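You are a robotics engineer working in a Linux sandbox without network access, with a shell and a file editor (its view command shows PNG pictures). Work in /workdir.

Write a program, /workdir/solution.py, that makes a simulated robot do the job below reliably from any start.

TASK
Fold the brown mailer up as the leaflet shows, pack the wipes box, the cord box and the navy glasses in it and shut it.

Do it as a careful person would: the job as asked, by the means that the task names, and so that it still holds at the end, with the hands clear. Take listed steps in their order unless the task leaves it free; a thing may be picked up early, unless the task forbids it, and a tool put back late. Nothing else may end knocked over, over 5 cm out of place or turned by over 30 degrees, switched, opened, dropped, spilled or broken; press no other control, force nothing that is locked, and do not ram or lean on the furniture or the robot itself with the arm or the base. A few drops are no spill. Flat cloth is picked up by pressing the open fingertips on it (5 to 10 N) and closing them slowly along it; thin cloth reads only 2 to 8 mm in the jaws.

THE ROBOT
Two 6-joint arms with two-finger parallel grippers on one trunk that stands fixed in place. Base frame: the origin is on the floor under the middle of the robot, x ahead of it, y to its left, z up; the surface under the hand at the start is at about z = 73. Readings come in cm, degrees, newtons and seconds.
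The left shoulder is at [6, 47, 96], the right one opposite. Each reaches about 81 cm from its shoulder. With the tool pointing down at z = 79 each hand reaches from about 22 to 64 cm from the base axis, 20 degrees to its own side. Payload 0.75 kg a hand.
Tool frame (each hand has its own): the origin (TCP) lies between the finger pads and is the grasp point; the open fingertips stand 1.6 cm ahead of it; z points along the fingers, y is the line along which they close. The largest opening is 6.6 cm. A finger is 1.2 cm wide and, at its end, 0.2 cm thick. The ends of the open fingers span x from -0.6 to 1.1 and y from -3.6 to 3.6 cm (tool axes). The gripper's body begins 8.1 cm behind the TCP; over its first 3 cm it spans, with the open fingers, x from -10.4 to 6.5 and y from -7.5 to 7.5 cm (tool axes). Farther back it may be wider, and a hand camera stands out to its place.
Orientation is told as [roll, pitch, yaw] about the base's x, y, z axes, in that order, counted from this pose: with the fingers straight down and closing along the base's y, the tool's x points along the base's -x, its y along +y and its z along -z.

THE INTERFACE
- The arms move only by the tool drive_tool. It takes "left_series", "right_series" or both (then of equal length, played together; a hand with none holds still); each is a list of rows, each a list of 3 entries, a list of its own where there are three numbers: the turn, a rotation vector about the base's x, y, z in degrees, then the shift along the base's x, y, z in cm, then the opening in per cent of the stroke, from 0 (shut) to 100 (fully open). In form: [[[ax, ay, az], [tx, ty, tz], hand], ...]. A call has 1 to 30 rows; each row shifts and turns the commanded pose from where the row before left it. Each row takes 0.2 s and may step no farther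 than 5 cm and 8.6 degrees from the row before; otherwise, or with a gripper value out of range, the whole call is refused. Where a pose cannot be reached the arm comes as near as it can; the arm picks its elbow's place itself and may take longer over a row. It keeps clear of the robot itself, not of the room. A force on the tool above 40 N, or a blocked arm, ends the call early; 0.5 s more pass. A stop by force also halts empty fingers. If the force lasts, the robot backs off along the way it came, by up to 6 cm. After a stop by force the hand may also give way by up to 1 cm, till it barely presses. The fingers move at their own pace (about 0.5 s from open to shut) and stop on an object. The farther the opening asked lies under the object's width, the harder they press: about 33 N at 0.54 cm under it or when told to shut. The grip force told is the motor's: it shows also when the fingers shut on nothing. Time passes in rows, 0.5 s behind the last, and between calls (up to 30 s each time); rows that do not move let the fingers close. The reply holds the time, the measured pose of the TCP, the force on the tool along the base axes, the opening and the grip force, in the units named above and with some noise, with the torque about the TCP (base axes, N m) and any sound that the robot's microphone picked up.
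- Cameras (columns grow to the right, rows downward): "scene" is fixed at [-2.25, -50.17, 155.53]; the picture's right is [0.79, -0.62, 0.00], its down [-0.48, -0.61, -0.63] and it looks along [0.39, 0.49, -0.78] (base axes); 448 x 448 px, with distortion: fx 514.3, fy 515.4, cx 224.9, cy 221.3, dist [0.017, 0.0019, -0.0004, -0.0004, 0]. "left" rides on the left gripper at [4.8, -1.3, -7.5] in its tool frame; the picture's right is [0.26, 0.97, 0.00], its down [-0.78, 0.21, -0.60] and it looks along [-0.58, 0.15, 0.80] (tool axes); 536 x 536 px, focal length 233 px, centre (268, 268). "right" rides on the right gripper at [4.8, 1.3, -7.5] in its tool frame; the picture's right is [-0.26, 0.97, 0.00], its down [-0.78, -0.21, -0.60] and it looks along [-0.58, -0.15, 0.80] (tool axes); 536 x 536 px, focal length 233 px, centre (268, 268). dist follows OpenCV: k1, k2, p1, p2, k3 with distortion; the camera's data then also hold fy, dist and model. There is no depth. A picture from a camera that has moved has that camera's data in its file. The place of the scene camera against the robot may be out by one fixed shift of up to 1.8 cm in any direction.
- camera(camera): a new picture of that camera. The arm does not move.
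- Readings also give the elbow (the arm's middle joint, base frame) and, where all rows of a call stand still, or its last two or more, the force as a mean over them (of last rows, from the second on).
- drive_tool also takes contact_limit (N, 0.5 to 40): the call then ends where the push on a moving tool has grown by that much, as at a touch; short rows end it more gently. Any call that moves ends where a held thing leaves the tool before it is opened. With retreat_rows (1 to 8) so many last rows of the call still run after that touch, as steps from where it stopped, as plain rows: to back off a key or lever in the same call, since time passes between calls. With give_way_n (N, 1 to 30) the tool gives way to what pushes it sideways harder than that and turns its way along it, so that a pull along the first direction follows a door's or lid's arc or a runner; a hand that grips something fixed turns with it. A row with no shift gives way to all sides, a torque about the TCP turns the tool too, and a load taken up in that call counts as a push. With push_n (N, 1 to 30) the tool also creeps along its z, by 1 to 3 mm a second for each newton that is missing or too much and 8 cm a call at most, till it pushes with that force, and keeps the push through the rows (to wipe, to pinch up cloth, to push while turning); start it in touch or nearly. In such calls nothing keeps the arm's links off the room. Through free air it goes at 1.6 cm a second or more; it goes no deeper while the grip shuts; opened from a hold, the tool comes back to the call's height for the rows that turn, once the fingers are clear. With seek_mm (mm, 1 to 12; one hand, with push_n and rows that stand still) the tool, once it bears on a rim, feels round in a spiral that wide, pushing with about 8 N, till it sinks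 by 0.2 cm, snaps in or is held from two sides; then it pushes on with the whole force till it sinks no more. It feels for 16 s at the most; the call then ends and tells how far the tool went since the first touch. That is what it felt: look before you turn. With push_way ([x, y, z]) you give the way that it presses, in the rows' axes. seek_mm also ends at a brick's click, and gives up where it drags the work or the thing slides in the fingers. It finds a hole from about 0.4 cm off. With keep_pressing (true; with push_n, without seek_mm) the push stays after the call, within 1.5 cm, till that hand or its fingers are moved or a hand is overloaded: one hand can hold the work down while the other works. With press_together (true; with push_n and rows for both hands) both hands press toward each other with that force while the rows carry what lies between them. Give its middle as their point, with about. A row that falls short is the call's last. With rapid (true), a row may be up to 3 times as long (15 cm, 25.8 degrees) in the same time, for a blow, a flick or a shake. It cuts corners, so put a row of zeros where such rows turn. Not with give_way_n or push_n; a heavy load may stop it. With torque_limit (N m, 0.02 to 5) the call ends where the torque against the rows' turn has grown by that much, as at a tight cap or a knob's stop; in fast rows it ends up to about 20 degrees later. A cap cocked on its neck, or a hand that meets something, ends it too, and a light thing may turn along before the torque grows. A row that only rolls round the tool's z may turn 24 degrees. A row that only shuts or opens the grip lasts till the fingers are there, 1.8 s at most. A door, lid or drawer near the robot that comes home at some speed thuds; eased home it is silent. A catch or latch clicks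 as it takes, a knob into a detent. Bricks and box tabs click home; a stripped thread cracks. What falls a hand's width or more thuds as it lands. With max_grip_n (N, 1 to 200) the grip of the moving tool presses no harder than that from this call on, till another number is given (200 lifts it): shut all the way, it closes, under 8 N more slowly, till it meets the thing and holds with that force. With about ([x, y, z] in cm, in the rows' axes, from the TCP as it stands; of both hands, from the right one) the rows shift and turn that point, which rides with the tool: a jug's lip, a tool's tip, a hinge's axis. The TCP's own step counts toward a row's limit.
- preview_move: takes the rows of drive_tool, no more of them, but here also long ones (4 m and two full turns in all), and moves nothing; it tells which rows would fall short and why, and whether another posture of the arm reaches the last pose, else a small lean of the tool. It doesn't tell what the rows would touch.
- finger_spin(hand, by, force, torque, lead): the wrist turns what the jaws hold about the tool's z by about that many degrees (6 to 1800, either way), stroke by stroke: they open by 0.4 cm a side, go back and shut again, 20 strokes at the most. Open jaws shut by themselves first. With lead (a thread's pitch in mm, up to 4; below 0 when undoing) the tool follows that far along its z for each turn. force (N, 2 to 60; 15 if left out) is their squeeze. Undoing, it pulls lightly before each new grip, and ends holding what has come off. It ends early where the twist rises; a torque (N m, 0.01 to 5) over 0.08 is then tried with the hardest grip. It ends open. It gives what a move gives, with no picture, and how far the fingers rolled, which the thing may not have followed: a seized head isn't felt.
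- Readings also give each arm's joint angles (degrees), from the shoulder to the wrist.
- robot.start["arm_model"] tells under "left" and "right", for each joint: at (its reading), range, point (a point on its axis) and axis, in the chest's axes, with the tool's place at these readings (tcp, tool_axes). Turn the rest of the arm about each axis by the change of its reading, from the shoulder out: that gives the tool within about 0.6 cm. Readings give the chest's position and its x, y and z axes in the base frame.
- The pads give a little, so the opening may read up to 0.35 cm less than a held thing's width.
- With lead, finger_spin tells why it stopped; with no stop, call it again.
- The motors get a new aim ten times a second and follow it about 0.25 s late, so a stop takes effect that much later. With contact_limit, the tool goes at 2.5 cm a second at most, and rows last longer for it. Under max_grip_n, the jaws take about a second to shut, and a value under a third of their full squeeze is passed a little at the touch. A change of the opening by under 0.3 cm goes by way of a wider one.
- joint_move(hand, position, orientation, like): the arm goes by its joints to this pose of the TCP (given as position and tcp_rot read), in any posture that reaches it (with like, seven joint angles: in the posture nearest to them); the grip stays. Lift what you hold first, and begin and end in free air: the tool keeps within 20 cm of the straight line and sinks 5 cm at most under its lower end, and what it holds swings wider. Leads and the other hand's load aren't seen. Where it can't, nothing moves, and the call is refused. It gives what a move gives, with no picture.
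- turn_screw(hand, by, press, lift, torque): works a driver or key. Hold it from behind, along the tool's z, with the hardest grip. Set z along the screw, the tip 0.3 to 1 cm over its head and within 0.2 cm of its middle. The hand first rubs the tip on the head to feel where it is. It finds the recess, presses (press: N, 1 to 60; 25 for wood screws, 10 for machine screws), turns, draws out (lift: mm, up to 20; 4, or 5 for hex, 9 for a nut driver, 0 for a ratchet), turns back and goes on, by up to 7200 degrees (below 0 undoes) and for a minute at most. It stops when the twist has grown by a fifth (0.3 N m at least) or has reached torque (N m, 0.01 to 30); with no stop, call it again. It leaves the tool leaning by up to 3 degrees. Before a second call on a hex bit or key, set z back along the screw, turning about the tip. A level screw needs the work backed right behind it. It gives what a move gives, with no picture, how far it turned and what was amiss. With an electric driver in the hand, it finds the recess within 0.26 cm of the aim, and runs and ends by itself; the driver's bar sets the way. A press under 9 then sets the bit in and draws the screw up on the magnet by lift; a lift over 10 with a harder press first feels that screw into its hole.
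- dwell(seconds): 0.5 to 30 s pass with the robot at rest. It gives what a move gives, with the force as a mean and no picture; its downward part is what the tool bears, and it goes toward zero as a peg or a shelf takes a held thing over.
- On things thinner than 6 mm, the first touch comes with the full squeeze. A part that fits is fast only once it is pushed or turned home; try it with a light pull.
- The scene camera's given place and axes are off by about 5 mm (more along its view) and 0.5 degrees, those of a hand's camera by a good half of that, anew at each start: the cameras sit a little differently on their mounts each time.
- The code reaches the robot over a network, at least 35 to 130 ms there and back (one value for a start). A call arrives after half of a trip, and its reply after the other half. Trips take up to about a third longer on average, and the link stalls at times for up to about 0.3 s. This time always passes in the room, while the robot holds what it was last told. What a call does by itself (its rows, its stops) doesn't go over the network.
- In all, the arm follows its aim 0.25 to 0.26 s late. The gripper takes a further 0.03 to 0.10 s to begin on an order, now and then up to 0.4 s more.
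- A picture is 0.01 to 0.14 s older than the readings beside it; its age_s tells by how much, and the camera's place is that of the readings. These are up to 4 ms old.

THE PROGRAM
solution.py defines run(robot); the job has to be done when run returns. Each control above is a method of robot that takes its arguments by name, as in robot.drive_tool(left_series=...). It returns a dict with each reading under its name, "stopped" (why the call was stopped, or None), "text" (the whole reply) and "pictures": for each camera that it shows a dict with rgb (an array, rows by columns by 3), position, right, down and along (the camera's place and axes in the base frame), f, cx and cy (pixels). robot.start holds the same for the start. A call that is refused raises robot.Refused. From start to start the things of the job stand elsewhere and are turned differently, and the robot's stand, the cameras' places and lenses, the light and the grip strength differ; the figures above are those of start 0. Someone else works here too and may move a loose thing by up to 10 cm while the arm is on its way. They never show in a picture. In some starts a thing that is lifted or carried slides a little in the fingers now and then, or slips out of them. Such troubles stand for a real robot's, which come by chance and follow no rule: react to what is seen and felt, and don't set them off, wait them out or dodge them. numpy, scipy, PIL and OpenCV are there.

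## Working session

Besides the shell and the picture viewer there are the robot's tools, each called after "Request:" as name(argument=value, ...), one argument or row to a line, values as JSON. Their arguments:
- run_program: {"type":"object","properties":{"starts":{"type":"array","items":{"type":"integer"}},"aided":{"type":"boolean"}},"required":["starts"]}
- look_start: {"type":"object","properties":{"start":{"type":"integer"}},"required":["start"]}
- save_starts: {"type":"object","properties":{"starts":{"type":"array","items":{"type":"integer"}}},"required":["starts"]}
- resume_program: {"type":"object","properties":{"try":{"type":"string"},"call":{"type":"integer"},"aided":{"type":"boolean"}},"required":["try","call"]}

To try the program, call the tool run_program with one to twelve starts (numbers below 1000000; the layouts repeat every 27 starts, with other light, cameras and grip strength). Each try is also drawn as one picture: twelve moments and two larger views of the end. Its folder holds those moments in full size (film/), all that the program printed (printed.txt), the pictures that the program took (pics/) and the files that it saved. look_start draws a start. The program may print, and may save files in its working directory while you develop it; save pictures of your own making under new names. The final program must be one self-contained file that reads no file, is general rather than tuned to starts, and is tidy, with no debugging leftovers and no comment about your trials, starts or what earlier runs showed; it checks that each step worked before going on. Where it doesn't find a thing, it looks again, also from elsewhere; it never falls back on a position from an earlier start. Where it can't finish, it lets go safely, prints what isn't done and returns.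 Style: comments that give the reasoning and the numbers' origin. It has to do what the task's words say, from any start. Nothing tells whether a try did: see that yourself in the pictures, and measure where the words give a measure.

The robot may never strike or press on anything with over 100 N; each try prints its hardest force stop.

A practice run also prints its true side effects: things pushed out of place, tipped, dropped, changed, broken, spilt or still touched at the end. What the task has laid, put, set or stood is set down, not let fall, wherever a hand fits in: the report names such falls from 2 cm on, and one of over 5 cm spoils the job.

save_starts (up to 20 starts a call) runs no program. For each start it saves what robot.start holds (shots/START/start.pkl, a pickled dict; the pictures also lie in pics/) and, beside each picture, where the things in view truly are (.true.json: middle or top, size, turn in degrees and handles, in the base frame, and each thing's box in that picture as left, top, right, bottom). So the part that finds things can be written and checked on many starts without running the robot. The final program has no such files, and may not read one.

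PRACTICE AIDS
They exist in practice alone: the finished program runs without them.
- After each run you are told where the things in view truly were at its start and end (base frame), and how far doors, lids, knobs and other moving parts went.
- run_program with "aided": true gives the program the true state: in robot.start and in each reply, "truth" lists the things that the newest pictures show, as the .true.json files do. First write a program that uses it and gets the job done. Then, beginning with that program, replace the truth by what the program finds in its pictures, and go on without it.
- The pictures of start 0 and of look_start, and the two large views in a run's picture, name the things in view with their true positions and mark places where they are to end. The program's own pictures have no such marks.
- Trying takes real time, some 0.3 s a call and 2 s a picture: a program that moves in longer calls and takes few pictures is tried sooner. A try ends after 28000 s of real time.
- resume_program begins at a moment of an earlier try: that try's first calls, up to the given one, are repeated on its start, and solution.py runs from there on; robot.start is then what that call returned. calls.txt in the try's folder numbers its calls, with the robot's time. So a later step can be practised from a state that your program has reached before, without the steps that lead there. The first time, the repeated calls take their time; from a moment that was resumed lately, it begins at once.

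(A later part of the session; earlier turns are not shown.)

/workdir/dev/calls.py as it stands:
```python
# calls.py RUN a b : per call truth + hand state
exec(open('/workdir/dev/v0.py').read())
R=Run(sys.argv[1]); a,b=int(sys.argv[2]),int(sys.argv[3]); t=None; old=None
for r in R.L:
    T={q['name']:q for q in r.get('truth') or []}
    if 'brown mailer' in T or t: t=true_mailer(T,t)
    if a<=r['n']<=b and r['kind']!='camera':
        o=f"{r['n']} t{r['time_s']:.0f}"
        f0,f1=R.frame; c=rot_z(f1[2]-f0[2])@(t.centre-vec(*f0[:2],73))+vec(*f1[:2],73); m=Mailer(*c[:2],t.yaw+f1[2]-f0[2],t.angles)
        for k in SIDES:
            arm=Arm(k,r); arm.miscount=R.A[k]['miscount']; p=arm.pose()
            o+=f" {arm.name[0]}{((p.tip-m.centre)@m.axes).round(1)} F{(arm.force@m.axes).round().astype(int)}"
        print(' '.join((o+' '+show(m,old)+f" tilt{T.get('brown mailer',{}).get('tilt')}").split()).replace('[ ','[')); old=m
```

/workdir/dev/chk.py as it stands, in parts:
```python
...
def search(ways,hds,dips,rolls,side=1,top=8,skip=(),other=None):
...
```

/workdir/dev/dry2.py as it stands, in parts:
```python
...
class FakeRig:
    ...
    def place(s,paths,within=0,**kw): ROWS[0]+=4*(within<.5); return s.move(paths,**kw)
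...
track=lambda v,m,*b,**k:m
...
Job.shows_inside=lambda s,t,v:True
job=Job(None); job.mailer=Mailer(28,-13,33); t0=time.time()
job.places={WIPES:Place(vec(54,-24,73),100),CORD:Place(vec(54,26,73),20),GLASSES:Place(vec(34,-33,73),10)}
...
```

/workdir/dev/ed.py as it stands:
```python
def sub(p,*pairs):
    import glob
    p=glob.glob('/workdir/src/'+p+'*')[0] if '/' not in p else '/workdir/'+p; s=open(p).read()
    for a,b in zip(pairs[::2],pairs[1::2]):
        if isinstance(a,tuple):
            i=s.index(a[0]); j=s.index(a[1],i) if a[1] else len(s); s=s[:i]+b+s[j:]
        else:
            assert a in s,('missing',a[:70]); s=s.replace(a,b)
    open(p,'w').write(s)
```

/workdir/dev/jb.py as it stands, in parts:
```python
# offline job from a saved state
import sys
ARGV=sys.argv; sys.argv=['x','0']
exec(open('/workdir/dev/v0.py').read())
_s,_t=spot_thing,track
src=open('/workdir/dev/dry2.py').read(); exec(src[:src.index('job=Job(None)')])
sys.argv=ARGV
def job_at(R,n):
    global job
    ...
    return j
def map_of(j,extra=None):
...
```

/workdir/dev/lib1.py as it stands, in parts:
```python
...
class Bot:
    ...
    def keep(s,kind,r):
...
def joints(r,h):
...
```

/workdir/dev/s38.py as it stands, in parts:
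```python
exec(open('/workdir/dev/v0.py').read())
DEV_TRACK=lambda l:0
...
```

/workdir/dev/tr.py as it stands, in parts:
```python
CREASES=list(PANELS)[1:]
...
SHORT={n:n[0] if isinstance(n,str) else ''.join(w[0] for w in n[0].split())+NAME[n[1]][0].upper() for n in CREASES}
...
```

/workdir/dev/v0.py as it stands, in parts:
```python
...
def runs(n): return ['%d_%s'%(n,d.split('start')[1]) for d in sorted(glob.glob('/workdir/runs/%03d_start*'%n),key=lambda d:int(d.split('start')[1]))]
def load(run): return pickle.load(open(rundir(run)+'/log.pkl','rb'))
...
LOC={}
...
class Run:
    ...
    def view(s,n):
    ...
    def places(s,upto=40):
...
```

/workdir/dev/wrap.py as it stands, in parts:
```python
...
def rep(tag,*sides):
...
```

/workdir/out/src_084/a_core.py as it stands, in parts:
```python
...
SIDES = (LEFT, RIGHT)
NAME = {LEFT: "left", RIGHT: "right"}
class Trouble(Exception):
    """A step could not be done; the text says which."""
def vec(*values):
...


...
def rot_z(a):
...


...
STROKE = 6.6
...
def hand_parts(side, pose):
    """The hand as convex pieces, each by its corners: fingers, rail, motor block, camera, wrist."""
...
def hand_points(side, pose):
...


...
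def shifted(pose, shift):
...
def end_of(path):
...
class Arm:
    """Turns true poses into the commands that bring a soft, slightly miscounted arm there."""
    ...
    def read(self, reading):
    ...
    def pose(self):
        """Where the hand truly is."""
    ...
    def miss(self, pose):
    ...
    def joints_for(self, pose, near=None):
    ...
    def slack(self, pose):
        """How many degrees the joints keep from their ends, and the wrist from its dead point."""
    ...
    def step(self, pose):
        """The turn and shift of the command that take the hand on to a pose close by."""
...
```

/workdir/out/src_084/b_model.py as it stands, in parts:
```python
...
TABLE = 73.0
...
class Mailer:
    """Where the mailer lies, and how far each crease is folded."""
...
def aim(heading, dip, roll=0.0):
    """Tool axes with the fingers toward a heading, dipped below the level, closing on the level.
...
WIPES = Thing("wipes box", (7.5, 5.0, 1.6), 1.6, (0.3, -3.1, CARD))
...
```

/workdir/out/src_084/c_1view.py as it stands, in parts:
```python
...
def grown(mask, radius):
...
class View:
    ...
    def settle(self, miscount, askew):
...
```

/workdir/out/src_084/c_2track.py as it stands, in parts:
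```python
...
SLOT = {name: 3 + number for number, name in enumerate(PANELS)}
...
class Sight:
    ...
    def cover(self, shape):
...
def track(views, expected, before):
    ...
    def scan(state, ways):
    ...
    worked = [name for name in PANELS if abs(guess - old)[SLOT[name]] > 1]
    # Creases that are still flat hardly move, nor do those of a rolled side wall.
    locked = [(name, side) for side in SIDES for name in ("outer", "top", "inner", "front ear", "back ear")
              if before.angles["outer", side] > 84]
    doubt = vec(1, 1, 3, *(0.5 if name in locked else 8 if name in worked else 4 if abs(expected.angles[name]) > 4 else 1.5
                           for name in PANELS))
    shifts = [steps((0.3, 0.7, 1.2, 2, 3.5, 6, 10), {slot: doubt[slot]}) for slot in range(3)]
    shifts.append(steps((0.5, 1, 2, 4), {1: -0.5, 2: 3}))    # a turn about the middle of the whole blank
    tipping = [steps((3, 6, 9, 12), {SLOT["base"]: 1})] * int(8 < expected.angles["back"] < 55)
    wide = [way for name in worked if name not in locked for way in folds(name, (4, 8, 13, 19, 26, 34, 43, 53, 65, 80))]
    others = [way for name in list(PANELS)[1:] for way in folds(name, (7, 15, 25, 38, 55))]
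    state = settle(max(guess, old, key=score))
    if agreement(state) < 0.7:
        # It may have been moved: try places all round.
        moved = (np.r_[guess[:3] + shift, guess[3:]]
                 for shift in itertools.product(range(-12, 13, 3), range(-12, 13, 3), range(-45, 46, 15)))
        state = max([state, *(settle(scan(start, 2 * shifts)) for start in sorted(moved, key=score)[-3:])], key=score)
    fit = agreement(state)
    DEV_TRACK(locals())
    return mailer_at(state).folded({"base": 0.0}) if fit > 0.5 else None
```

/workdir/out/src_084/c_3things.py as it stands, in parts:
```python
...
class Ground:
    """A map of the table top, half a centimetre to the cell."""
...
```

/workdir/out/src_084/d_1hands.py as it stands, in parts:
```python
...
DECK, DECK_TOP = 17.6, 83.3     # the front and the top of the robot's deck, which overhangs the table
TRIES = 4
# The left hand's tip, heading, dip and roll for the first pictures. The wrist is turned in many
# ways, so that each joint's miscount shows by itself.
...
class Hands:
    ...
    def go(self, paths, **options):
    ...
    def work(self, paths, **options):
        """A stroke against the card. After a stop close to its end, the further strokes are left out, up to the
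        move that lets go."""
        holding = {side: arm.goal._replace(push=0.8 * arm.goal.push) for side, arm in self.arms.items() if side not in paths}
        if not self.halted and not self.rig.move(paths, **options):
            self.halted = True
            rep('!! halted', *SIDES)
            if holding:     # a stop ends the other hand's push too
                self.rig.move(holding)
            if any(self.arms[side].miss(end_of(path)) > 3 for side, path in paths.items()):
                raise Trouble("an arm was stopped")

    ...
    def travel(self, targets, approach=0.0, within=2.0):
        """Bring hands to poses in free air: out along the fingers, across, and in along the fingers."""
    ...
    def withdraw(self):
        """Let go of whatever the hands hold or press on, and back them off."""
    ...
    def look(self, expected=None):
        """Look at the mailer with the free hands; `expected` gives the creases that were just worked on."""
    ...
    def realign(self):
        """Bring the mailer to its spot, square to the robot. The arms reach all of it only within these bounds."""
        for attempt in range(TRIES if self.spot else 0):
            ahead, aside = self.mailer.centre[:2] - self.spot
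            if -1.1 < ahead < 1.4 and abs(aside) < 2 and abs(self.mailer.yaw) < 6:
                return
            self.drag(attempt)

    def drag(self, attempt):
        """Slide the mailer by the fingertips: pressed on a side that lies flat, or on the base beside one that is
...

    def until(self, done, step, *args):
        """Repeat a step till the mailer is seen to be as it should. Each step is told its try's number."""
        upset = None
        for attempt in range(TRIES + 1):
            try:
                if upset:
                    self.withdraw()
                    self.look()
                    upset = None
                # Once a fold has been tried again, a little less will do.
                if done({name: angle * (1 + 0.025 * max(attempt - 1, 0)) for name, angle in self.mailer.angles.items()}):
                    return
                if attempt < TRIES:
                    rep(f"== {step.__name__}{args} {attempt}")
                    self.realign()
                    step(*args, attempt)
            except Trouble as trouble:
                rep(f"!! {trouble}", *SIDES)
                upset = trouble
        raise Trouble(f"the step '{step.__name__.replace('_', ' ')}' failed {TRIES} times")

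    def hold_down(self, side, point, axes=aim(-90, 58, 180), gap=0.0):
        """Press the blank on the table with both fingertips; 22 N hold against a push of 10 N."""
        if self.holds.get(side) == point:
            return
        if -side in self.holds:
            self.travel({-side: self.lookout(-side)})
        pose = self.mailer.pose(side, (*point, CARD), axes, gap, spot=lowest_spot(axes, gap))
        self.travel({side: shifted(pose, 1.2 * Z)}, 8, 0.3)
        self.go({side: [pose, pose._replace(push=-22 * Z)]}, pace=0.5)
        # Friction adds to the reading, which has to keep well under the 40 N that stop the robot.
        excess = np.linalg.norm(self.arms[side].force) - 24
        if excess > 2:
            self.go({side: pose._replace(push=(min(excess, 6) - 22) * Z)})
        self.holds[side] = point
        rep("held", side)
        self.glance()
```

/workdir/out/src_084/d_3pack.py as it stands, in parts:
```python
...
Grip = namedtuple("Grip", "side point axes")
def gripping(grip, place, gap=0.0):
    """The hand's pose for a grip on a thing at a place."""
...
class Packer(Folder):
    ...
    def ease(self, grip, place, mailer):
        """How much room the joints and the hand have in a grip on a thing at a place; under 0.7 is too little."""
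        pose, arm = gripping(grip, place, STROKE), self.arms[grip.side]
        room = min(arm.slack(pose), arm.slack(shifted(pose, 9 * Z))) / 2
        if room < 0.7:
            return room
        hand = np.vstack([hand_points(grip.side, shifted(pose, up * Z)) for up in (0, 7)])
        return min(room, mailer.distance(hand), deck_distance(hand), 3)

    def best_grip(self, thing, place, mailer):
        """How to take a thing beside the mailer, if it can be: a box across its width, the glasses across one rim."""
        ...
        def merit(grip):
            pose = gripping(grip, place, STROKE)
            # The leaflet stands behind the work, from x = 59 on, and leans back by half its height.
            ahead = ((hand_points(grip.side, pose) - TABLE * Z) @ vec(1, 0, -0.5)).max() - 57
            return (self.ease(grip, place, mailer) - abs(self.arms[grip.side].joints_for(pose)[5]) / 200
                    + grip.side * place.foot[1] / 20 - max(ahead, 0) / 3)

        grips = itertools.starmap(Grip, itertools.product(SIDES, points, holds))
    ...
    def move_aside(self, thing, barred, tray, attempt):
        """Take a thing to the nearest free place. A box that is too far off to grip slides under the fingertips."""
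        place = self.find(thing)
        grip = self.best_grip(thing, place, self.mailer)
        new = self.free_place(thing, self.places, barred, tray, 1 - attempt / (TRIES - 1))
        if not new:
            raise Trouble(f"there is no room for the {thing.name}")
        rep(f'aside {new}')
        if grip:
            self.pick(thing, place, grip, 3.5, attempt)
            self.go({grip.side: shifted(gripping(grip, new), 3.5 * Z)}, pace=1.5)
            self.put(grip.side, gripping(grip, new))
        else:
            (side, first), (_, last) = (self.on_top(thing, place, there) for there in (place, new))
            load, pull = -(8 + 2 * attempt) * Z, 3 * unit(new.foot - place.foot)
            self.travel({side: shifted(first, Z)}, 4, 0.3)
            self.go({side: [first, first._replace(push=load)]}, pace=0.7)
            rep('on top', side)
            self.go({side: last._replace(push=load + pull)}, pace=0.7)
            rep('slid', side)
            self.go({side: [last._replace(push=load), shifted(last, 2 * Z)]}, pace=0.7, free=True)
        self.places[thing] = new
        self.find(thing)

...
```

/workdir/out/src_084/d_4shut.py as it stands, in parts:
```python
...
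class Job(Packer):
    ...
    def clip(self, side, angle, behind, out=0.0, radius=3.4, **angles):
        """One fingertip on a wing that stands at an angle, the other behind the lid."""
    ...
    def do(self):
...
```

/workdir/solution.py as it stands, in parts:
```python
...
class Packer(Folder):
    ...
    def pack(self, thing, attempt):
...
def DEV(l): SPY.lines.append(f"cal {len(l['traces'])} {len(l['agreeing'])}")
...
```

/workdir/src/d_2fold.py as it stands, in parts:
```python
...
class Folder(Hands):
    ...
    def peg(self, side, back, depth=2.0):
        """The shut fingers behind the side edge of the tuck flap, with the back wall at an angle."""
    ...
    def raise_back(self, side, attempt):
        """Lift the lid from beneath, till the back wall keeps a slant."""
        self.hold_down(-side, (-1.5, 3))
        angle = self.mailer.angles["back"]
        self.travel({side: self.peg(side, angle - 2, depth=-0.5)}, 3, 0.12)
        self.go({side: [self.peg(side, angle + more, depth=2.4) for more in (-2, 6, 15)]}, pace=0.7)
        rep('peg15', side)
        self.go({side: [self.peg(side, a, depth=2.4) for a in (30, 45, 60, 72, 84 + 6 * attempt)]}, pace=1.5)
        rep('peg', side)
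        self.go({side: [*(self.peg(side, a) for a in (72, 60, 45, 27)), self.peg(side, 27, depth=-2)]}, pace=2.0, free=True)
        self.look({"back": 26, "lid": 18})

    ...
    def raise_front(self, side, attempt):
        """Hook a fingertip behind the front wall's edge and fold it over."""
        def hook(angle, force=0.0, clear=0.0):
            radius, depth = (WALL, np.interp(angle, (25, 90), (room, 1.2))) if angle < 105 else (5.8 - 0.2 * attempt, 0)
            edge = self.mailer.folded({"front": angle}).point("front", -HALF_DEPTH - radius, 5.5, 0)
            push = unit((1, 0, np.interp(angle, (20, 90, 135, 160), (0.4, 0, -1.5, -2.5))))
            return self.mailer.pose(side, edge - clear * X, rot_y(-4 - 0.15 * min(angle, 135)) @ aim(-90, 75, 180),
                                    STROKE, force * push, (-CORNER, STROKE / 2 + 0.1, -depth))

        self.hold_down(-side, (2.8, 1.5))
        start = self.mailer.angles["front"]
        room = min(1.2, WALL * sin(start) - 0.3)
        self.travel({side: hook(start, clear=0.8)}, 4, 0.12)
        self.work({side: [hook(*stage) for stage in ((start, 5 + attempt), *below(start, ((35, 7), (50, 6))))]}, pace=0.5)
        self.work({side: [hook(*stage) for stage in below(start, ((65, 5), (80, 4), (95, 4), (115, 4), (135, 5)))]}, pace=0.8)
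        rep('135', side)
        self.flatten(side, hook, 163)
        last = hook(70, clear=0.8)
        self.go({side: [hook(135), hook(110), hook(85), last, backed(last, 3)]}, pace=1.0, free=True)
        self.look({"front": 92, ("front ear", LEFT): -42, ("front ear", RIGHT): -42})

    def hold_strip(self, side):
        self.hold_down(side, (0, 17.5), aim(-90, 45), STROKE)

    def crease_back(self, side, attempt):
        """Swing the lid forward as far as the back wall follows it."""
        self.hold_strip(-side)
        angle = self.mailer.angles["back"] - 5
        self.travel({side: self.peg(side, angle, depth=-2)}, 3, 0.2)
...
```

```bash
cd /workdir && cat src/c_3things.py; sed -n "/== raise_front/,/== crease_back/p" runs/084_start59/rep.txt | cut -c1-230;  sed -n "/== raise_back/,/== tip_bl/p" runs/084_start69/rep.txt | cut -c1-230
```

```text
# ---------------------------------------------------------------- finding the things

def corners_of(thing, place, margin=0.0):
    half = vec(*thing.size[:2]) / 2 + margin
    return np.array(list(itertools.product(*zip(-half, half), (0, thing.size[2])))) @ rot_z(place.yaw).T + place.foot


def stencil_of(thing, yaw, slant, cell, half):
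    """The thing as it shows on a level plane through its top, from a camera at that slant."""
    def cells(points):
        return ((points[:, :2] - points[:, 2:] * slant) / cell + half)[:, ::-1]

    shape = np.zeros((2 * half + 1,) * 2, np.uint8)
    if thing is GLASSES:
        # Half of the front, from the bridge round one rim and its hinge. It is arched and lies aslant.
        line = np.array([(0, 1.1), (0.9, 1.0), (1.5, 1.85), (2.6, 2.25), (4.2, 2.2), (5.7, 1.5), (6.7, 1.45), (5.9, 1.3),
                         (5.9, 0.2), (5.4, -1.3), (4.5, -2.05), (3.4, -2.25), (2.25, -1.85), (1.3, -0.75), (0.9, 1.0)])
        x, y = np.vstack([line[::-1] * (-1, 1), line]).T
        frame = cells(np.c_[x, y, -0.07 * x - 0.02 * x ** 2] @ rot_z(yaw).T)
        cv2.polylines(shape, [np.round(frame * 8).astype(np.int32)], False, 255, 1, cv2.LINE_AA, 3)
    else:
        paint(shape, cells(corners_of(thing, Place(-thing.size[2] * Z, yaw))))
    around = grown(shape, 5) & (shape == 0)
    return np.float32(shape / shape.sum() - around / around.sum())


def spot_thing(view, thing, floor=0.0):
    """Whether a thing is seen whole in a picture, and its place if at least a part of it shows."""
    cell, half, height = 0.2, 42, floor + thing.top
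    xs, ys = np.arange(6, 84, cell), np.arange(-66, 54, cell)
    points = lattice(xs, ys, TABLE + height)
    slants = (view.place - points)[..., :2] / (view.place[2] - TABLE - height)
    seen = sample(view.likeness(thing), view.project(points)) * (np.linalg.norm(slants, axis=2) < 1.5)
    if thing is not GLASSES:
        seen = cv2.morphologyEx(seen, cv2.MORPH_CLOSE, disc(5))     # fills in the white print
    _, _, blobs, middles = cv2.connectedComponentsWithStats(grown(seen > 0.5, 4).astype(np.uint8))
    best = 0.0, None
    for area, (column, row) in zip(blobs[1:, 4] * cell ** 2, middles[1:].astype(int)):
        top, left = row - half - 15, column - half - 15
        if not 30 < area < 250 or min(top, left) < 0 or row + half >= len(xs) or column + half >= len(ys):
            continue
        patch = seen[top:row + half + 16, left:column + half + 16]
        for yaw in range(0, 360 if thing is GLASSES else 180, 2):
            stencil = stencil_of(thing, yaw, slants[row, column], cell, half)
            _, score, _, (j, i) = cv2.minMaxLoc(cv2.matchTemplate(patch, stencil, cv2.TM_CCORR))
            if score > best[0]:
                best = score, Place(vec(xs[top + i + half], ys[left + j + half], TABLE + floor), yaw)
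    score, place = best
    if score < 0.15:
        return False, None
    if thing is GLASSES:
        return score > 0.36, place
    return score > 0.75 and sample(view.clear, view.project(corners_of(thing, place))).mean() > 0.85, place


def lies_inside(view, thing, mailer):
    """Whether a picture shows a thing within the tray's walls: a sixth of a box's top, or a part of the glasses' frame."""
    cell, height = 0.1, CARD + WIPES.size[2] + 2.0 * (thing is GLASSES)
    points = lattice(np.arange(-4.8, 4.8, cell), np.arange(-8.8, 8.8, cell), height) @ mailer.axes.T + mailer.centre
    return sample(view.likeness(thing), view.project(points)).sum() * cell ** 2 > (2.5 if thing is GLASSES else 6)


class Ground:
    """A map of the table top, half a centimetre to the cell."""
    CELL = 0.5
    XS, YS = np.arange(10, 80, CELL), np.arange(-60, 55, CELL)

    def __init__(self, views, mailer, places):
        points = lattice(self.XS, self.YS, TABLE)
        bare = shown = marked = 0
        for view in views:
            pixels, colours = view.project(points), view.colours()
            # Shadows are soft, while things as pale as the table still have sharp edges.
            sharp = cv2.morphologyEx(cv2.GaussianBlur(colours[..., 1], (0, 0), 1), cv2.MORPH_GRADIENT, np.ones((5, 5)))
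            colours, clear = sample(colours, pixels), sample(view.clear, pixels) > 0.99
            steep = np.linalg.norm((points - view.place)[..., :2], axis=2) < view.place[2] - TABLE
            marked = marked + (clear & steep) * (grown(clear & (sample(sharp, pixels) > 0.2), 2) - 0.55)
            grey = clear & (np.ptp(colours, axis=2) < 0.13)
            if grey.any():
                bare = bare + (grey & (abs(colours[..., 1] - np.median(colours[grey, 1]) + 0.2) < 0.45))
                shown = shown + clear
        bare = (bare >= 0.5 * shown) & (shown >= 2)
        own = self.cover(mailer.corners()) | self.cover([corners_of(*item, 2.0) for item in places.items()])
        # The table's top is convex, so it is the hull of the wide bare patches round the blank.
        self.table = np.zeros(bare.shape, np.uint8)
        _, patches = cv2.connectedComponents(grown(~grown(~bare, 4), 4).astype(np.uint8))
        beside = np.setdiff1d(patches[grown(own, 2) & (points[..., 0] > mailer.centre[0])], 0)
        paint(self.table, np.argwhere(np.isin(patches, beside) | self.cover(mailer.corners()[2:5]))[:, ::-1])
        self.table = self.table > 0
        marked = ~grown(~grown((marked > 0) & ~grown(own, 4) & ~grown(~self.table, 4), 3), 4)
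        self.clutter = grown(~grown(~self.table | (bare & ~marked) | grown(own, 3), 2), 2)

    def cover(self, bodies):
        """The cells under convex bodies."""
        mask = np.zeros((len(self.XS), len(self.YS)), np.uint8)
        for corners in bodies:
            paint(mask, (corners[:, 1::-1] - (self.YS[0], self.XS[0])) / self.CELL)
        return mask > 0

    def room_for(self, corners, taken):
        """The points, a centimetre apart, at which a body keeps off the taken cells."""
        stencil = np.zeros((41, 41), np.uint8)
        paint(stencil, corners[:, 1::-1] / self.CELL + 20)
        free = cv2.dilate(taken.astype(np.uint8), stencil, borderValue=1) == 0
        return lattice(self.XS, self.YS, TABLE)[::2, ::2][free[::2, ::2]]
134 == raise_front(-1,) 0 t233 |
  # 139 ['stopped in row 7 (left hand): the force on the tool passed its limit at 40 N (the readings are from after the stop); the commanded pose is now the measured one']
139 !! halted t248 l p[3.3 0.8 0.5] e[0. 0. 0.] F[0 0 0] g0.0 r p[-7.5 -4.6 2.4] e[0. 0. 0.] F[0 -1 1] g6.36 | M(38.6,-0.3,0.1) f=17 l=15
140 135: r p[-7.5 -4.6 2.4] e[-0. 0. -0.] F[-1 -1 1] g6.37 |
140 flat 10: r p[-7.5 -4.6 2.4] e[-0. 0. -0.] F[-1 -1 1] g6.37 |
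140 flat: r p[-7.5 -4.6 2.4] e[-0. 0. -0.] F[-1 -1 1] g6.37 |
147 look fit0.84 err(0.0,0.1,-0) : | M(40.6,0.0,7.1)
147 !! the mailer has been pushed away t266 l p[1. 0.7 0.5] e[0.6 0.3 0.2] F[2 1 5] g0.0 r p[-6.2 -16.6 20.9] e[0. 0. 0.] F[2 2 0] g6.36 |
157 look fit0.85 err(0.0,-0.0,-0) : |
157 == raise_front(-1,) 1 t283 |
161 dragged: l p[-0.2 14.2 0.4] e[0.4 0.2 0.1] F[1 4 11] g0.0 r p[-4.6 -15.8 0.5] e[-0.5 -0.3 0.1] F[5 1 6] g0.0 | M(38.9,-0.8,1.2)
169 look fit0.85 err(0.0,-0.0,-0) : |
174 held: l p[3. 1.4 0.5] e[0.2 0. 0.1] F[-4 4 24] g0.0 | b=24
176 look fit0.89 err(0.1,0.0,-0) : |
181 135: r p[1.4 -4.9 5.3] e[-0.3 0. -0.4] F[-4 1 3] g6.44 | f=134
182 flat 10: r p[2.8 -4.9 3.4] e[-0.5 0.1 -0. ] F[-9 -6 18] g6.4 | f=160 feL=-74 feR=-74
183 flat: r p[2.8 -4.9 3.4] e[-0.4 0.1 -0. ] F[-7 -3 14] g6.42 | feL=-76 feR=-76
190 look fit0.89 err(-0.0,0.0,0) : | f=90 feL=-39 feR=-39
190 == crease_back(-1,) 0 t366 |
78 == raise_back(1,) 0 t128 |
81 held: r p[-1.6 -2.8 0.4] e[-0.1 0.1 0.1] F[-4 -6 23] g0.0 |
83 look fit0.90 err(-0.0,-0.2,0) : |
84 !! an arm was stopped t141 l p[22.9 9.3 0.8] e[0. 0.3 -0.3] F[-6 5 7] g0.0 r p[-1.5 -2.9 0.4] e[-0.1 0.1 0.1] F[-3 -6 25] g0.0 |
95 look fit0.87 err(-0.0,-0.0,0) : |
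95 == raise_back(1,) 1 t158 |
99 held: r p[-1.5 -2.9 0.4] e[0. -0. 0.] F[-3 0 22] g0.0 |
101 look fit0.90 err(-0.0,-0.1,0) : |
104 peg15: l p[23.3 6.5 4.7] e[0.4 0.5 -0.6] F[3 -2 -3] g0.0 | M(31.2,1.1,1.2) b=6 l=22
105 peg: l p[5.9 6.9 17.2] e[1.9 1. -0.1] F[6 1 -4] g0.0 | b=68 l=35
111 look fit0.84 err(-0.1,-0.1,0) : | b=28 l=17
111 == tip_blank(1,) 0 t193 |
```

```bash
cd /workdir && python3 dev/calls.py 84_59 122 146 | cut -c1-150; grep -n "40 N" runs/083_start49/rep.txt | cut -c1-60; grep -h "40 N" runs/07[5-9]*/rep.txt runs/08*/rep.txt | wc -l; python3 dev/calls.py 84_69 81 86 | cut -c1-150;  python3 dev/calls.py 84_69 99 104 | cut -c1-150
```

```text
122 t219 l[-6.6 0. 1.9] F[1 -2 -2] r[16.5 -11.7 17.9] F[3 1 -1] M(37.9,-0.2,-0.5) f=12 b=26 l=15 tilt0
123 t221 l[-6.6 0. 1.9] F[1 -2 0] r[1.5 -17.8 21.4] F[2 0 0] M(37.9,-0.2,-0.5) tilt0
124 t224 l[3.3 0.9 2.1] F[-1 1 1] r[1.3 -17.9 21.4] F[2 1 0] M(37.9,-0.2,-0.5) tilt0
125 t224 l[3.1 0.7 1.7] F[-1 1 2] r[1.3 -17.9 21.3] F[3 0 -1] M(37.9,-0.2,-0.5) tilt0
126 t226 l[3. 0.8 0.5] F[-5 7 28] r[1.2 -17.8 21.3] F[1 1 -2] M(37.9,-0.3,-0.5) tilt0
127 t227 l[3.1 0.8 0.5] F[-6 7 24] r[1.2 -17.8 21.3] F[1 0 -1] M(37.9,-0.3,-0.5) tilt0
131 t231 l[3. 0.8 0.5] F[-6 7 24] r[10.1 -21.2 14.1] F[-2 0 1] M(38.0,-0.3,-0.5) tilt0
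133 t233 l[3. 0.8 0.5] F[-5 5 23] r[0.2 -17.3 20.5] F[2 0 -1] M(38.0,-0.3,-0.5) tilt0
135 t241 l[3. 0.8 0.5] F[-5 5 23] r[-6.5 -9. 9. ] F[-1 -1 0] M(38.0,-0.4,-0.5) tilt0
136 t244 l[3. 0.8 0.5] F[-5 4 24] r[-8.7 -4.7 0.6] F[0 -2 1] M(38.0,-0.4,-0.5) tilt0
137 t245 l[3. 0.8 0.5] F[-4 5 23] r[-8.7 -4.6 0.7] F[1 0 -3] M(38.0,-0.4,-0.5) tilt0
138 t246 l[3. 0.8 0.5] F[-5 5 24] r[-8.7 -4.6 1. ] F[1 2 -2] M(38.0,-0.4,-0.5) tilt0
139 t248 l[2.7 0.9 0.5] F[0 0 0] r[-8.1 -4.5 2.4] F[0 -1 1] M(38.6,-0.3,0.1) f=17 tilt0
140 t249 l[2.8 0.9 0.5] F[2 -2 4] r[-8.1 -4.5 2.4] F[-1 0 1] M(38.5,-0.3,0.3) tilt0
141 t254 l[1.1 0.8 0.5] F[2 0 4] r[-9.4 -5.1 7.5] F[1 2 0] M(40.6,0.0,6.9) tilt0
143 t260 l[1.1 0.9 0.5] F[3 0 5] r[-1. -15.8 12.4] F[-2 -2 0] M(40.6,0.0,6.9) tilt0
144 t264 l[1.1 0.9 0.5] F[2 -1 4] r[4.1 -22.4 15.2] F[-3 0 0] M(40.6,0.0,6.9) tilt0
146 t266 l[1.1 0.9 0.5] F[2 1 5] r[-6.2 -16.4 20.9] F[2 2 0] M(40.6,0.0,7.1) tilt0
44:  # 158 ['stopped in row 3 (right hand): the force on the
3
81 t136 l[4.1 18.2 21.1] F[1 0 0] r[-1.6 -3. 0.4] F[-4 -6 23] M(30.9,1.2,2.9) l=13 tilt0
84 t141 l[22.8 9.4 0.8] F[-6 5 7] r[-1.6 -3. 0.4] F[-3 -6 25] M(30.9,1.2,2.7) tilt0
85 t142 l[22.8 9.4 0.8] F[-1 0 7] r[-1.6 -3. 0.4] F[-3 -5 24] M(30.9,1.2,2.7) tilt0
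86 t144 l[21.6 12.9 3.7] F[3 -2 -2] r[-1.6 -3. 0.4] F[-3 -7 27] M(30.9,1.2,2.7) tilt0
99 t171 l[4.1 18.1 20.9] F[1 0 -1] r[-1.5 -3. 0.4] F[-3 0 22] M(30.9,1.2,2.9) l=13 tilt0
102 t176 l[22.5 9.3 0.8] F[-4 3 4] r[-1.5 -2.9 0.4] F[-1 -1 20] M(30.9,1.2,3.0) tilt0
103 t177 l[22.9 9. 1.1] F[-3 2 2] r[-1.5 -2.9 0.4] F[-1 -1 20] M(30.9,1.2,3.0) tilt0
104 t180 l[22.7 7.4 4.7] F[3 -1 -3] r[-1.5 -2.9 0.4] F[-2 -2 22] M(31.2,1.1,1.2) b=6 l=22 tilt0
```

```bash
cd /workdir && python3 - <<'E'
exec(open('dev/v0.py').read())
for run in runs(84)+runs(83)+runs(78):
    L=load(run); first={}; done=set(); lastn={}
    for r in L:
        for q in r.get('truth') or []:
            n=q['name']
            if n.startswith(('brown','wipes','cord','navy')) or 'centre' not in q: continue
            first.setdefault(n,q)
            d=np.linalg.norm(np.subtract(q['centre'],first[n]['centre']))
            if d>0.15 and n not in done: done.add(n); print(run,n,lastn[n],r['n'],round(d,2),q['centre'],q.get('size'))
            lastn[n]=r['n']
E
sed -n '1,/== lift_lid/p' runs/084_start63/rep.txt | cut -c1-150;  sed -n "/== pack('wipes/,/== crease_tuck/p" runs/084_start63/rep.txt | grep -v look | cut -c1-150
```

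```text
84_63 blue tray 456 457 0.22 [54.6, -40.2, 74.7] [18.0, 18.0, 3.5]
83_57 leaflet 154 567 0.41 [71.4, -14.2, 86.3] [42.0, 19.3, 26.5]
cal 16 16
25 calibrated: | M(33.6,12.1,4.0)
37 spot (4, 1) cost 1.4: |
37 == move_aside('navy glasses')) 0 t51 |
  39 navy glasses at [ 47.2 -14.8] 20 err [-0.09  0.  ] -0
39 aside Place(foot=([43., -27., 73.]), yaw=20): |
43 hover True [0. 0.]: |
  43 navy glasses at [ 47.2 -14.8] 20 err [-0.09  0.  ] -0
46 hover False [0. 0.]: |
  46 navy glasses at [ 47.2 -14.8] 20 err [-0.09  0.  ] -0
49 grip: r p[14.7 -26.8 0.9] e[-0. 0.1 -0. ] F[-2 -2 1] g4.5 |
52 set: r p[9.7 -38.7 0.8] e[-0.1 0. -0.1] F[0 1 2] g4.5 |
  55 navy glasses at [ 43. -27.] 20 err [-0.11  0.08] -0
55 == move_aside('wipes box')) 0 t79 |
  57 wipes box at [ 63.4 -21.4] 92 err [0.08 0.21] 1
57 aside Place(foot=([61., -22., 73.]), yaw=92): |
59 on top: r p[28.2 -35.2 2.1] e[0.1 0. 0. ] F[-5 -3 12] g2.41 |
60 slid: r p[25.8 -35.7 2.2] e[0.1 -0.1 0.1] F[6 1 6] g2.41 |
  63 wipes box at [ 60.6 -22.4] 92 err [ 0.07 -0.04] 1
63 == lift_lid(1,) 0 t95 |
386 == pack('wipes box',) 0 t823 |
  389 wipes box at [ 60.6 -22.4] 92 err [ 0.07 -0.04] 1
392 hover True [0. 0.4]: |
  392 wipes box at [ 60.6 -22. ] 92 err [0.07 0.36] 1
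396 hover True [0. 0.6]: |
  396 wipes box at [ 60.6 -21.4] 88 err [0.07 0.96] -3
401 grip: r p[21.7 -25.4 0.5] e[-0.1 0.2 -0.1] F[1 0 1] g4.97 |
409 set: r p[0.3 -3.1 0.8] e[-0. -0. -0.1] F[-2 -3 2] g4.97 |
  412 wipes box at [38.2  0.6] 0 err [0.19 0.07] -4
412 berth 0.7 0.2 -1 front -4.6: |
420 == pack('cord box',) 0 t877 |
  423 cord box at [45.8 36.4] 126 err [0.03 0.02] 1
425 hover True [0.2 -0.2]: |
  425 cord box at [46.  36.2] 126 err [ 0.23 -0.18] 1
427 hover True [0. 0.]: |
  427 cord box at [46.  36.2] 126 err [ 0.23 -0.18] 1
430 grip: l p[7.9 32.2 0.4] e[0. 0. -0.1] F[-2 1 1] g4.5 |
438 set: l p[0.1 3.3 0.6] e[-0.2 0.2 -0.2] F[-2 2 3] g4.43 |
  441 cord box at [38.8  7.4] 178 err [ 0.01 -0.05] -1
441 berth 0.0 0.3 -2 front -3.8: |
448 == pack('navy glasses',) 0 t923 |
  451 navy glasses at [ 42.8 -27.2] 20 err [-0.31 -0.12] -0
453 hover True [0.2 0.2]: |
  453 navy glasses at [ 43. -27.] 20 err [-0.11  0.08] -0
455 hover False [0. 0.]: |
  455 navy glasses at [ 43. -27.] 20 err [-0.11  0.08] -0
458 grip: r p[7.2 -29.8 0.8] e[-0. 0.1 -0.1] F[2 1 -1] g4.54 |
466 set: r p[0.4 -3.2 3.3] e[-0. 0. 0.2] F[0 0 0] g4.5 |
  469 navy glasses at [38.8  3.8] 270 err [-0.15  0.05] -1
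469 berth 0.1 0.0 -1 front -3.3: |
477 == crease_tuck(-1,) 0 t972 |
```

```bash
cd /workdir && cat > dev/s39.py <<'E'
exec(open('dev/v0.py').read())
import re
for run in sum((runs(int(a)) for a in sys.argv[1:]),[]):
    R=Run(run); q=next((q for r in R.L for q in r.get('truth') or [] if q['name']=='leaflet'),None)
    if not q: print(run,'no leaflet'); continue
    A=rot_z(q['yaw']+90); c=vec(*q['centre'][:2],73); out={}
    steps=[(int(m[1]),m[2]) for m in re.finditer(r'(\d+) == (\w+)',open(R.d+'/rep.txt').read())]
    for r in R.L:
        if r['kind']!='drive_tool': continue
        st=([s for n,s in steps if n<r['n']] or ['survey'])[-1]
        for k in SIDES:
            if r[NAME[k]+'_position'][0]<44: continue
            a=Arm(k,r); a.miscount=R.A[k]['miscount']; p=(hand_points(k,a.pose())-c)@A
            d=np.max([-(p[:,0]+9.65-p[:,2]*0.5),abs(p[:,1])-21,p[:,2]-26.5],0).min()
            out[st]=min(out.get(st,(99,)),(round(d,1),r['n']))
    print(run,q['centre'][:2],q['yaw'],*[f'{k} {v[0]}@{v[1]}' for k,v in sorted(out.items(),key=lambda x:x[1])[:2]])
E
python3 dev/s39.py 83 84
```

```text
83_36 no leaflet
83_44 [71.2, -4.6] -89.0 tip_blank 3.7@122 crease_back 5.1@161
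83_49 no leaflet
83_50 [76.5, -4.6] -91.0 pack 6.0@392 crease_back 10.2@153
83_51 [69.6, 15.3] -84.0 crease_back 0.0@171 tip_blank 1.6@131
83_52 [70.6, 0.3] -89.0 crease_back 2.4@148 tip_blank 3.5@111
83_53 no leaflet
83_54 [76.5, 1.7] -90.0 pack 2.9@436 move_aside 3.2@51
83_55 no leaflet
83_56 no leaflet
83_57 [71.0, -14.3] -91.0 pack -0.2@395 crease_back 2.2@154
83_58 no leaflet
84_59 no leaflet
84_60 [74.4, 8.1] -93.0 pack 3.2@492 move_aside 4.2@51
84_61 [74.7, 8.4] -88.0 crease_back 6.0@137 pack 7.3@396
84_62 [74.1, 0.7] -96.0 pack 6.9@379 fold_ear 7.7@188
84_63 no leaflet
84_64 no leaflet
84_65 [80.7, 0.4] -87.0 move_aside 5.2@41 pack 5.9@408
84_66 no leaflet
84_67 [75.5, 1.4] -91.0 crease_back 2.9@155 move_aside 4.6@46
84_68 no leaflet
84_69 no leaflet
84_76 no leaflet
```

```bash
cd /workdir && sed -n "/== pack('wipes/,/== pack('cord/p" runs/083_start57/rep.txt | cut -c1-150; python3 - <<'E'
exec(open('dev/v0.py').read())
R=Run('83_57')
for n in range(385,402):
    r=R.by[n]
    if r['kind']!='drive_tool': continue
    a=Arm(-1,r); a.miscount=R.A[-1]['miscount']; h=hand_points(-1,a.pose())
    print(n,a.pose().tip.round(1),h[np.argmax(h@vec(1,0,-.5))].round(1),a.joints.round())
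import json
P=[]
for f in glob.glob('shots/*/pics/*scene*.true.json')+glob.glob('shots/*/*scene*.true.json'):
    d=json.load(open(f)); d=d if isinstance(d,list) else d.get('things',d)
    for q in d:
        if q['name']=='leaflet': P.append((int(f.split('/')[1]),q.get('centre',q.get('middle'))[:2],q.get('yaw')))
print(sorted(P,key=lambda p:(p[0]%27,p[0])))
E
```

```text
384 == pack('wipes box',) 0 t818 |
  387 wipes box at [ 51.4 -40.4] 12 err [-0.08 -0.03] -2
389 hover True [0.2 0. ]: |
  389 wipes box at [ 51.6 -40.4] 14 err [ 0.12 -0.03] 0
391 hover True [0. 0.]: |
  391 wipes box at [ 51.6 -40.4] 14 err [ 0.12 -0.03] 0
396 grip: r p[13.9 -32.9 0.3] e[-0.3 -0. -0.2] F[2 0 0] g4.92 |
401 look fit0.81 err(0.1,-0.0,0) tL-4 iL+5 iR+7: |
405 set: r p[0.2 -3.1 0.9] e[-0.1 -0. 0. ] F[0 -1 1] g4.92 |
  408 wipes box at [ 38.6 -10.2] 178 err [-0.01  0.02] -1
408 berth 0.2 0.0 -1 front -4.1: |
415 look fit0.85 err(-0.1,-0.1,-0) tL-4 iL+5 iR+7: |
415 == pack('cord box',) 0 t868 |
385 [ 49.9 -38.4  90.4] [ 55.7 -38.   94.5] [ 8. 21. 89.  6. 69. 70.]
386 [ 51.5 -40.6  89.8] [ 57.1 -42.3  93.8] [ 9. 24. 85. -2. 71. 98.]
388 [ 51.4 -40.3  80.6] [ 65.3 -39.6  86.8] [10. 46. 67. -3. 86. -2.]
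390 [ 51.7 -40.4  75.8] [ 65.5 -39.1  82. ] [10. 51. 67. -4. 81. -4.]
392 [ 51.4 -40.4  75.5] [ 65.3 -39.1  81.7] [10. 51. 68. -4. 81. -4.]
393 [ 51.7 -40.4  75.9] [ 65.6 -39.   82.1] [10. 51. 67. -4. 81. -4.]
394 [ 51.6 -40.4  73.9] [ 65.4 -39.1  80.4] [10. 53. 68. -4. 78. -4.]
395 [ 51.7 -40.4  73.6] [ 65.6 -39.1  79.9] [10. 54. 67. -4. 79. -4.]
396 [ 51.3 -40.4  73.3] [ 65.3 -39.2  79.5] [10. 54. 68. -4. 78. -4.]
397 [ 51.4 -40.4  80. ] [ 65.3 -39.2  86.1] [10. 47. 67. -4. 86. -4.]
398 [ 36.3 -16.5  82.6] [ 38.  -14.7  83.7] [ 54.  23. 104. -23.  50. -83.]
399 [ 37.3 -10.4  82.2] [37.9 -7.9 83.3] [  58.   28.   97.  -26.   46. -105.]
[]
```

```bash
cd /workdir && python3 - <<'E'
exec(open('dev/jb.py').read())
R=Run('83_57'); j=job_at(R,389); place=j.places[WIPES]; print(place)
for h in (0,180):
  for roll in (0,180):
    g=Grip(-1,vec(0,0,.55),aim(h,70,roll)); p=gripping(g,place,STROKE)
    print(h,roll,j.ease(g,place,j.mailer),j.arms[-1].joints_for(p).round(),((hand_points(-1,p)-TABLE*Z)@vec(1,0,-.5)).max()-57)
print(j.best_grip(WIPES,place,j.mailer))
E
```

```text
Place(foot=array([ 51.4, -40.4,  73. ]), yaw=12)
0 0 0.4645981605886558 [  9.  33. 112.   3.  15.  -9.] -4.73582767620541
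0 180 0.4645981605886558 [  9.  33. 112.   3.  15. 171.] -5.087933619276107
180 0 -1.3277963706660358 [ 10.  53.  68.  -3.  78. 178.] 0.6004044251092395
180 180 3 [10. 53. 68. -3. 78. -2.] 4.901249260484143
Grip(side=-1, point=array([0. , 0. , 0.6]), axes=array([[-0.9,  0. , -0.3],
       [-0. ,  1. ,  0. ],
       [ 0.3,  0. , -0.9]]))
```

```bash
cd /workdir && python3 - <<'E'
exec(open('/workdir/dev/ed.py').read())
sub('d_1',
'TRIES = 4\n','TRIES, FIRMEST = 6, 3           # how often a step is tried, and up to which try it is done more firmly\n',
'''            if any(self.arms[side].miss(end_of(path)) > 3 for side, path in paths.items()):
''','''            if (any(self.arms[side].miss(end_of(path)) > 3 for side, path in paths.items())
                    or any(self.arms[side].force[2] < 10 for side in self.holds)):
''',
'            self.drag(attempt)\n','            self.drag(min(attempt, FIRMEST))\n',
('    def until(self','    def hold_down'),'''    def until(self, done, step, *args):
        """Repeat a step till the mailer is seen to be as it should. Each step is told how firmly to try."""
        upset = None
        for attempt in range(TRIES + 1):
            try:
                # A bad hold would spoil every try, so every other one begins afresh.
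                if upset or attempt in (2, 4):
                    self.withdraw()
                    self.look()
                    upset = None
                # Once a fold has been tried again, a little less will do.
                bonus = 1 + 0.025 * np.clip(attempt - 1, 0, FIRMEST)
                if done({name: angle * bonus for name, angle in self.mailer.angles.items()}):
                    return
                if attempt < TRIES:
                    rep(f"== {step.__name__}{args} {attempt}")
                    self.realign()
                    step(*args, min(attempt, FIRMEST))
            except Trouble as trouble:
                rep(f"!! {trouble}", *SIDES)
                upset = trouble
        raise Trouble(f"the step '{step.__name__.replace('_', ' ')}' failed {TRIES} times" + (f" ({upset})" if upset else ""))

''',
'''        self.holds[side] = point
        rep("held", side)
''','''        rep("held", side)
        if self.arms[side].pose().tip[2] > pose.tip[2] + 0.45:
            raise Trouble("the blank does not lie flat under the holding hand")
        self.holds[side] = point
''')
sub('d_2',
'''        self.travel({side: self.peg(side, angle - 2, depth=-0.5)}, 3, 0.12)
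''','''        beside = self.peg(side, angle - 2, depth=-0.5)
        self.travel({side: shifted(beside, 0.6 * Z)}, 3, 0.4)
        self.place({side: beside}, within=0.12)
''',
'''    def hold_strip(self, side):
        self.hold_down(side, (0, 17.5), aim(-90, 45), STROKE)
''','''    def hold_strip(self, side):
        """Hold a side's strip with spread fingers, which keeps the blank from turning.

        Until then the lid's weight tips the blank back by 26 degrees, which draws the strip's near edge in by 1.5 cm.
        """
        self.hold_down(side, (0.6, 17.5), aim(-90, 45), 6.2)
''',
'''        self.work({side: [hook(*stage) for stage in ((start, 5 + attempt)''','''        self.go({side: [hook(*stage) for stage in ((start, 5 + attempt)''')
sub('d_3',
'''        room = min(arm.slack(pose), arm.slack(shifted(pose, 9 * Z))) / 2
''','''        # Within 4 degrees of its ends, the arm no longer settles where it is sent.
        room = min(arm.slack(pose), arm.slack(shifted(pose, 9 * Z))) - 3.3
''',
'''            return (self.ease(grip, place, mailer) - abs(self.arms[grip.side].joints_for(pose)[5]) / 200
                    + grip.side * place.foot[1] / 20 - max(ahead, 0) / 3)
''','''            tips = self.ground.cover([finger[:8] for finger in hand_parts(grip.side, pose)[:2]])
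            return (self.ease(grip, place, mailer) - abs(self.arms[grip.side].joints_for(pose)[5]) / 200
                    + grip.side * place.foot[1] / 20 - max(ahead, 0) / 3 - (grown(tips, 2) & self.ground.clutter).sum() / 20)
''',
'1 - attempt / (TRIES - 1)','1 - attempt / FIRMEST')
E
grep -n "TRIES" src/*.py; grep -n "ground" dev/dry2.py
```

```text
src/d_1hands.py:7:TRIES, FIRMEST = 6, 3           # how often a step is tried, and up to which try it is done more firmly
src/d_1hands.py:172:        for attempt in range(TRIES if self.spot else 0):
src/d_1hands.py:214:        for attempt in range(TRIES + 1):
src/d_1hands.py:225:                if attempt < TRIES:
src/d_1hands.py:232:        raise Trouble(f"the step '{step.__name__.replace('_', ' ')}' failed {TRIES} times" + (f" ({upset})" if upset else ""))
src/d_3pack.py:300:        for attempt in range(TRIES + 1):
src/d_3pack.py:303:            if attempt == TRIES or (place and self.is_berthed(thing, place)):
```

```bash
cd /workdir && python3 - <<'E'
exec(open('/workdir/dev/ed.py').read())
sub('d_1',
('        upset = None\n        for attempt in range(TRIES + 1)','                if attempt < TRIES:'),'''        def is_done():
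            bonus = 1 + 0.025 * np.clip(attempt - 1, 0, FIRMEST)    # once a fold was tried again, a little less will do
            return done({name: angle * bonus for name, angle in self.mailer.angles.items()})

        upset = None
        for attempt in range(TRIES + 1):
            try:
                # A bad hold would spoil every try, so every other one begins afresh.
                if upset or (attempt in (2, 4) and not is_done()):
                    self.withdraw()
                    self.look()
                    upset = None
                if is_done():
                    return
''')
sub('c_2',
'''    tipping = [steps((3, 6, 9, 12), {SLOT["base"]: 1})] * int(8 < expected.angles["back"] < 55)
''','''    # The lid's weight may tip the blank till its back wall lies flat, unless that wall is steep.
    tipping = [steps(range(3, 30, 3), {SLOT["base"]: 1})] * int(8 < expected.angles["back"] < 55)
''',
'state = settle(max(guess, old, key=score))','state = settle(max((scan(start, tipping) for start in (guess, old)), key=score))')
sub('dev/dry2.py','job=Job(None); job.mailer=Mailer(28,-13,33);','job=Job(None); job.ground=Ground.__new__(Ground); job.ground.clutter=job.ground.cover([]); job.mailer=Mailer(28,-13,33);')
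E
grep -l "looks" dev/s*.py; cat dev/s38.py; sed -n 1,30p dev/s30.py
```

```text
dev/s38.py
exec(open('/workdir/dev/v0.py').read())
DEV_TRACK=lambda l:0
for run in ['83_49','78_49','83_36','83_44','83_50','83_51','83_52','83_53','83_57','83_58','78_38','78_45']:
    R=Run(run); l=R.looks[-1]; f=l['found'][3]; t=l['true'][3]; V=[R.view(n) for n in l['views']]
    E=Mailer(*l['expected']).folded({'back':91,'lid':91.5,'tuck':88}); m=track(V,E,Mailer(*l['before']))
    z=lambda a:Mailer(0,0,0,a).point('lid',TUCK_CREASE,0)[2]
    print(run,'true %.1f %.1f %.2f found %.1f %.1f %.2f new %.1f %.1f %.2f tuck %.0f'%(t['back'],t['lid'],z(t),f['back'],f['lid'],z(f),m.angles['back'],m.angles['lid'],z(m.angles),m.angles['tuck']))
exec(open('/workdir/dev/v0.py').read())
import time
for run in sys.argv[1:]:
    R=Run(run); arms={k:Arm(k,R.L[0]) for k in SIDES}; V=[]
    for n in R.cams[:16]:
        r=R.by[n]; name,p=next(iter(r['pictures'].items())); k=1 if name=='left' else -1
        last=next(R.by[i] for i in range(n,-1,-1) if R.by[i]['kind']!='camera')
        for a in arms.values(): a.read(last)
        V.append(View(arms[k],dict(p,rgb=np.array(Image.open(R.files[R.cams.index(n)]))[...,:3]),arms[-k]))
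    t=time.time(); m=calibrate(V)
    print(run,len(LOC['traces']),len(LOC['agreeing']),m.centre[:2],round(m.yaw,1),*(f"{arms[k].miscount.round(1)} d{abs(arms[k].miscount-R.A[k]['miscount']).max():.2f}" for k in SIDES),f'{time.time()-t:.0f}s')
```

```bash
cd /workdir && cat > dev/s40.py <<'E'
exec(open('/workdir/dev/v0.py').read())
DEV_TRACK=lambda l:LOC.update(l)
for run in sys.argv[1:]:
    R=Run(run); o=run
    for l in R.looks:
        if not 8<l['expected'][3]['back']<55: continue
        t=Mailer(*l['true']); m=track([R.view(n) for n in l['views']],Mailer(*l['expected']),Mailer(*l['before']))
        e=[f'{SHORT[n]}{m.angles[n]-t.angles[n]:+.0f}' for n in CREASES if abs(m.angles[n]-t.angles[n])>4]
        d=np.linalg.norm(m.centre-t.centre)
        o+=f" | {l['n']} tilt{l['tilt']}/{LOC['state'][3]:.0f} {LOC['fit']:.2f} {d:.1f} "+' '.join(e) if e or d>.25 or l['tilt'] else ' .'
    print(o,flush=True)
E
python3 dev/s40.py 84_67 84_59 83_49 84_60 > out/x1.txt & python3 dev/s40.py 84_69 84_61 84_62 83_51; python3 dev/dry2.py 0 | cut -c1-200; wait; cat out/x1.txt
```

```text
84_69 . . . . . . .
84_61 . . . . . . .
84_62 . . . . . . .
83_51 . . . . . . .
slack lift_lid(1,) 0 -1 lw [15.  8.  6.]
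fx raise_back(1,) 0 56.8 [59. 17. 78.]; tip_blank(1,) 0 56.7 [62. 11. 84.]; crease_back(1,) 0 59.4 [64. 18. 82.]; press_back(1,) 0 55.0 [62. 32. 87.]; fold_ear(-1, 'back') 0 54.6 [ 59. -17.  81.]; fol
sim s 990.6 cpu 4.479208946228027
84_67 . . . . . . | 153 tilt22/23 0.82 0.4 tL+9 iL-12
84_59 . . . . . . . . . . .
83_49 . . . . . . . . .
84_60 . . . . . . .
```

```bash
cd /workdir && cat > src/0_head.txt <<'E'
"""Fold the brown mailer as its leaflet shows, pack the wipes box, the cord box and the navy glasses, and shut it.

1. Both hands' cameras survey the flat blank. Its known outline tells where it lies, and how far the arms'
   joint readings are off.
2. What lies where the blank has to be worked on is moved aside, if it is one of the things to pack.
3. One hand holds the blank down while the other folds: front and back wall, the four ears, both side walls.
   Card springs back, so each crease is bent well beyond the angle that it is to keep.
4. The three things are laid in the tray, then the lid's flaps are folded and the lid is tucked in.

After every step a model of the hinged panels is fitted to new pictures, and the step is repeated unless the
model shows it done.
"""
E
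cat > build <<'E'
#!/usr/bin/env python3
import glob,re,ast,sys
s=open('/workdir/src/0_head.txt').read()+''.join(open(f).read() for f in sorted(glob.glob('/workdir/src/[a-y]_*.py')))
s=''.join(l for l in s.splitlines(True) if not re.match(r'\s*(rep\(|DEV)',l))
t=ast.parse(s); assert 'DEV' not in s and not re.search(r'\brep\(',s)
names=set(n.name for n in ast.walk(t) if isinstance(n,(ast.FunctionDef,ast.ClassDef)))|set(n.id for n in ast.walk(t) if isinstance(n,ast.Name))|set(a.asname or a.name for n in ast.walk(t) if isinstance(n,(ast.Import,ast.ImportFrom)) for a in n.names)|set(n.attr for n in ast.walk(t) if isinstance(n,ast.Attribute) and isinstance(n.ctx,ast.Store))
print('once:',[n for n in names if len(re.findall(r'\b%s\b'%n,s))<2])
for f in ast.walk(t):
    if isinstance(f,ast.FunctionDef):
        st={n.id for n in ast.walk(f) if isinstance(n,ast.Name) and isinstance(n.ctx,ast.Store)}|{a.arg for a in f.args.args}
        ld={n.id for n in ast.walk(f) if isinstance(n,ast.Name) and isinstance(n.ctx,ast.Load)}
        if st-ld-{'_','self'}: print('unused',f.name,st-ld-{'_','self'})
print(len(s.splitlines()),'lines; longer than 124:',[i+1 for i,l in enumerate(s.splitlines()) if len(l)>124])
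open(sys.argv[1] if sys.argv[1:] else '/workdir/solution.py','w').write(s)
E
chmod +x build; ./build out/final.py; awk 'length>120' out/final.py | wc -l; ./mk e52; cp -r src out/src_085
```

```text
once: ['filter', 'Exception', 'run']
unused linearised {'pixels'}
unused right_wall {'attempt'}
unused roll_side {'attempt'}
2111 lines; longer than 124: [701, 770, 783, 838, 870, 886, 1084, 1261, 1402, 1447, 1459, 1521, 1671, 1714, 1741, 1775, 1857, 1902, 2024, 2048]
46
```

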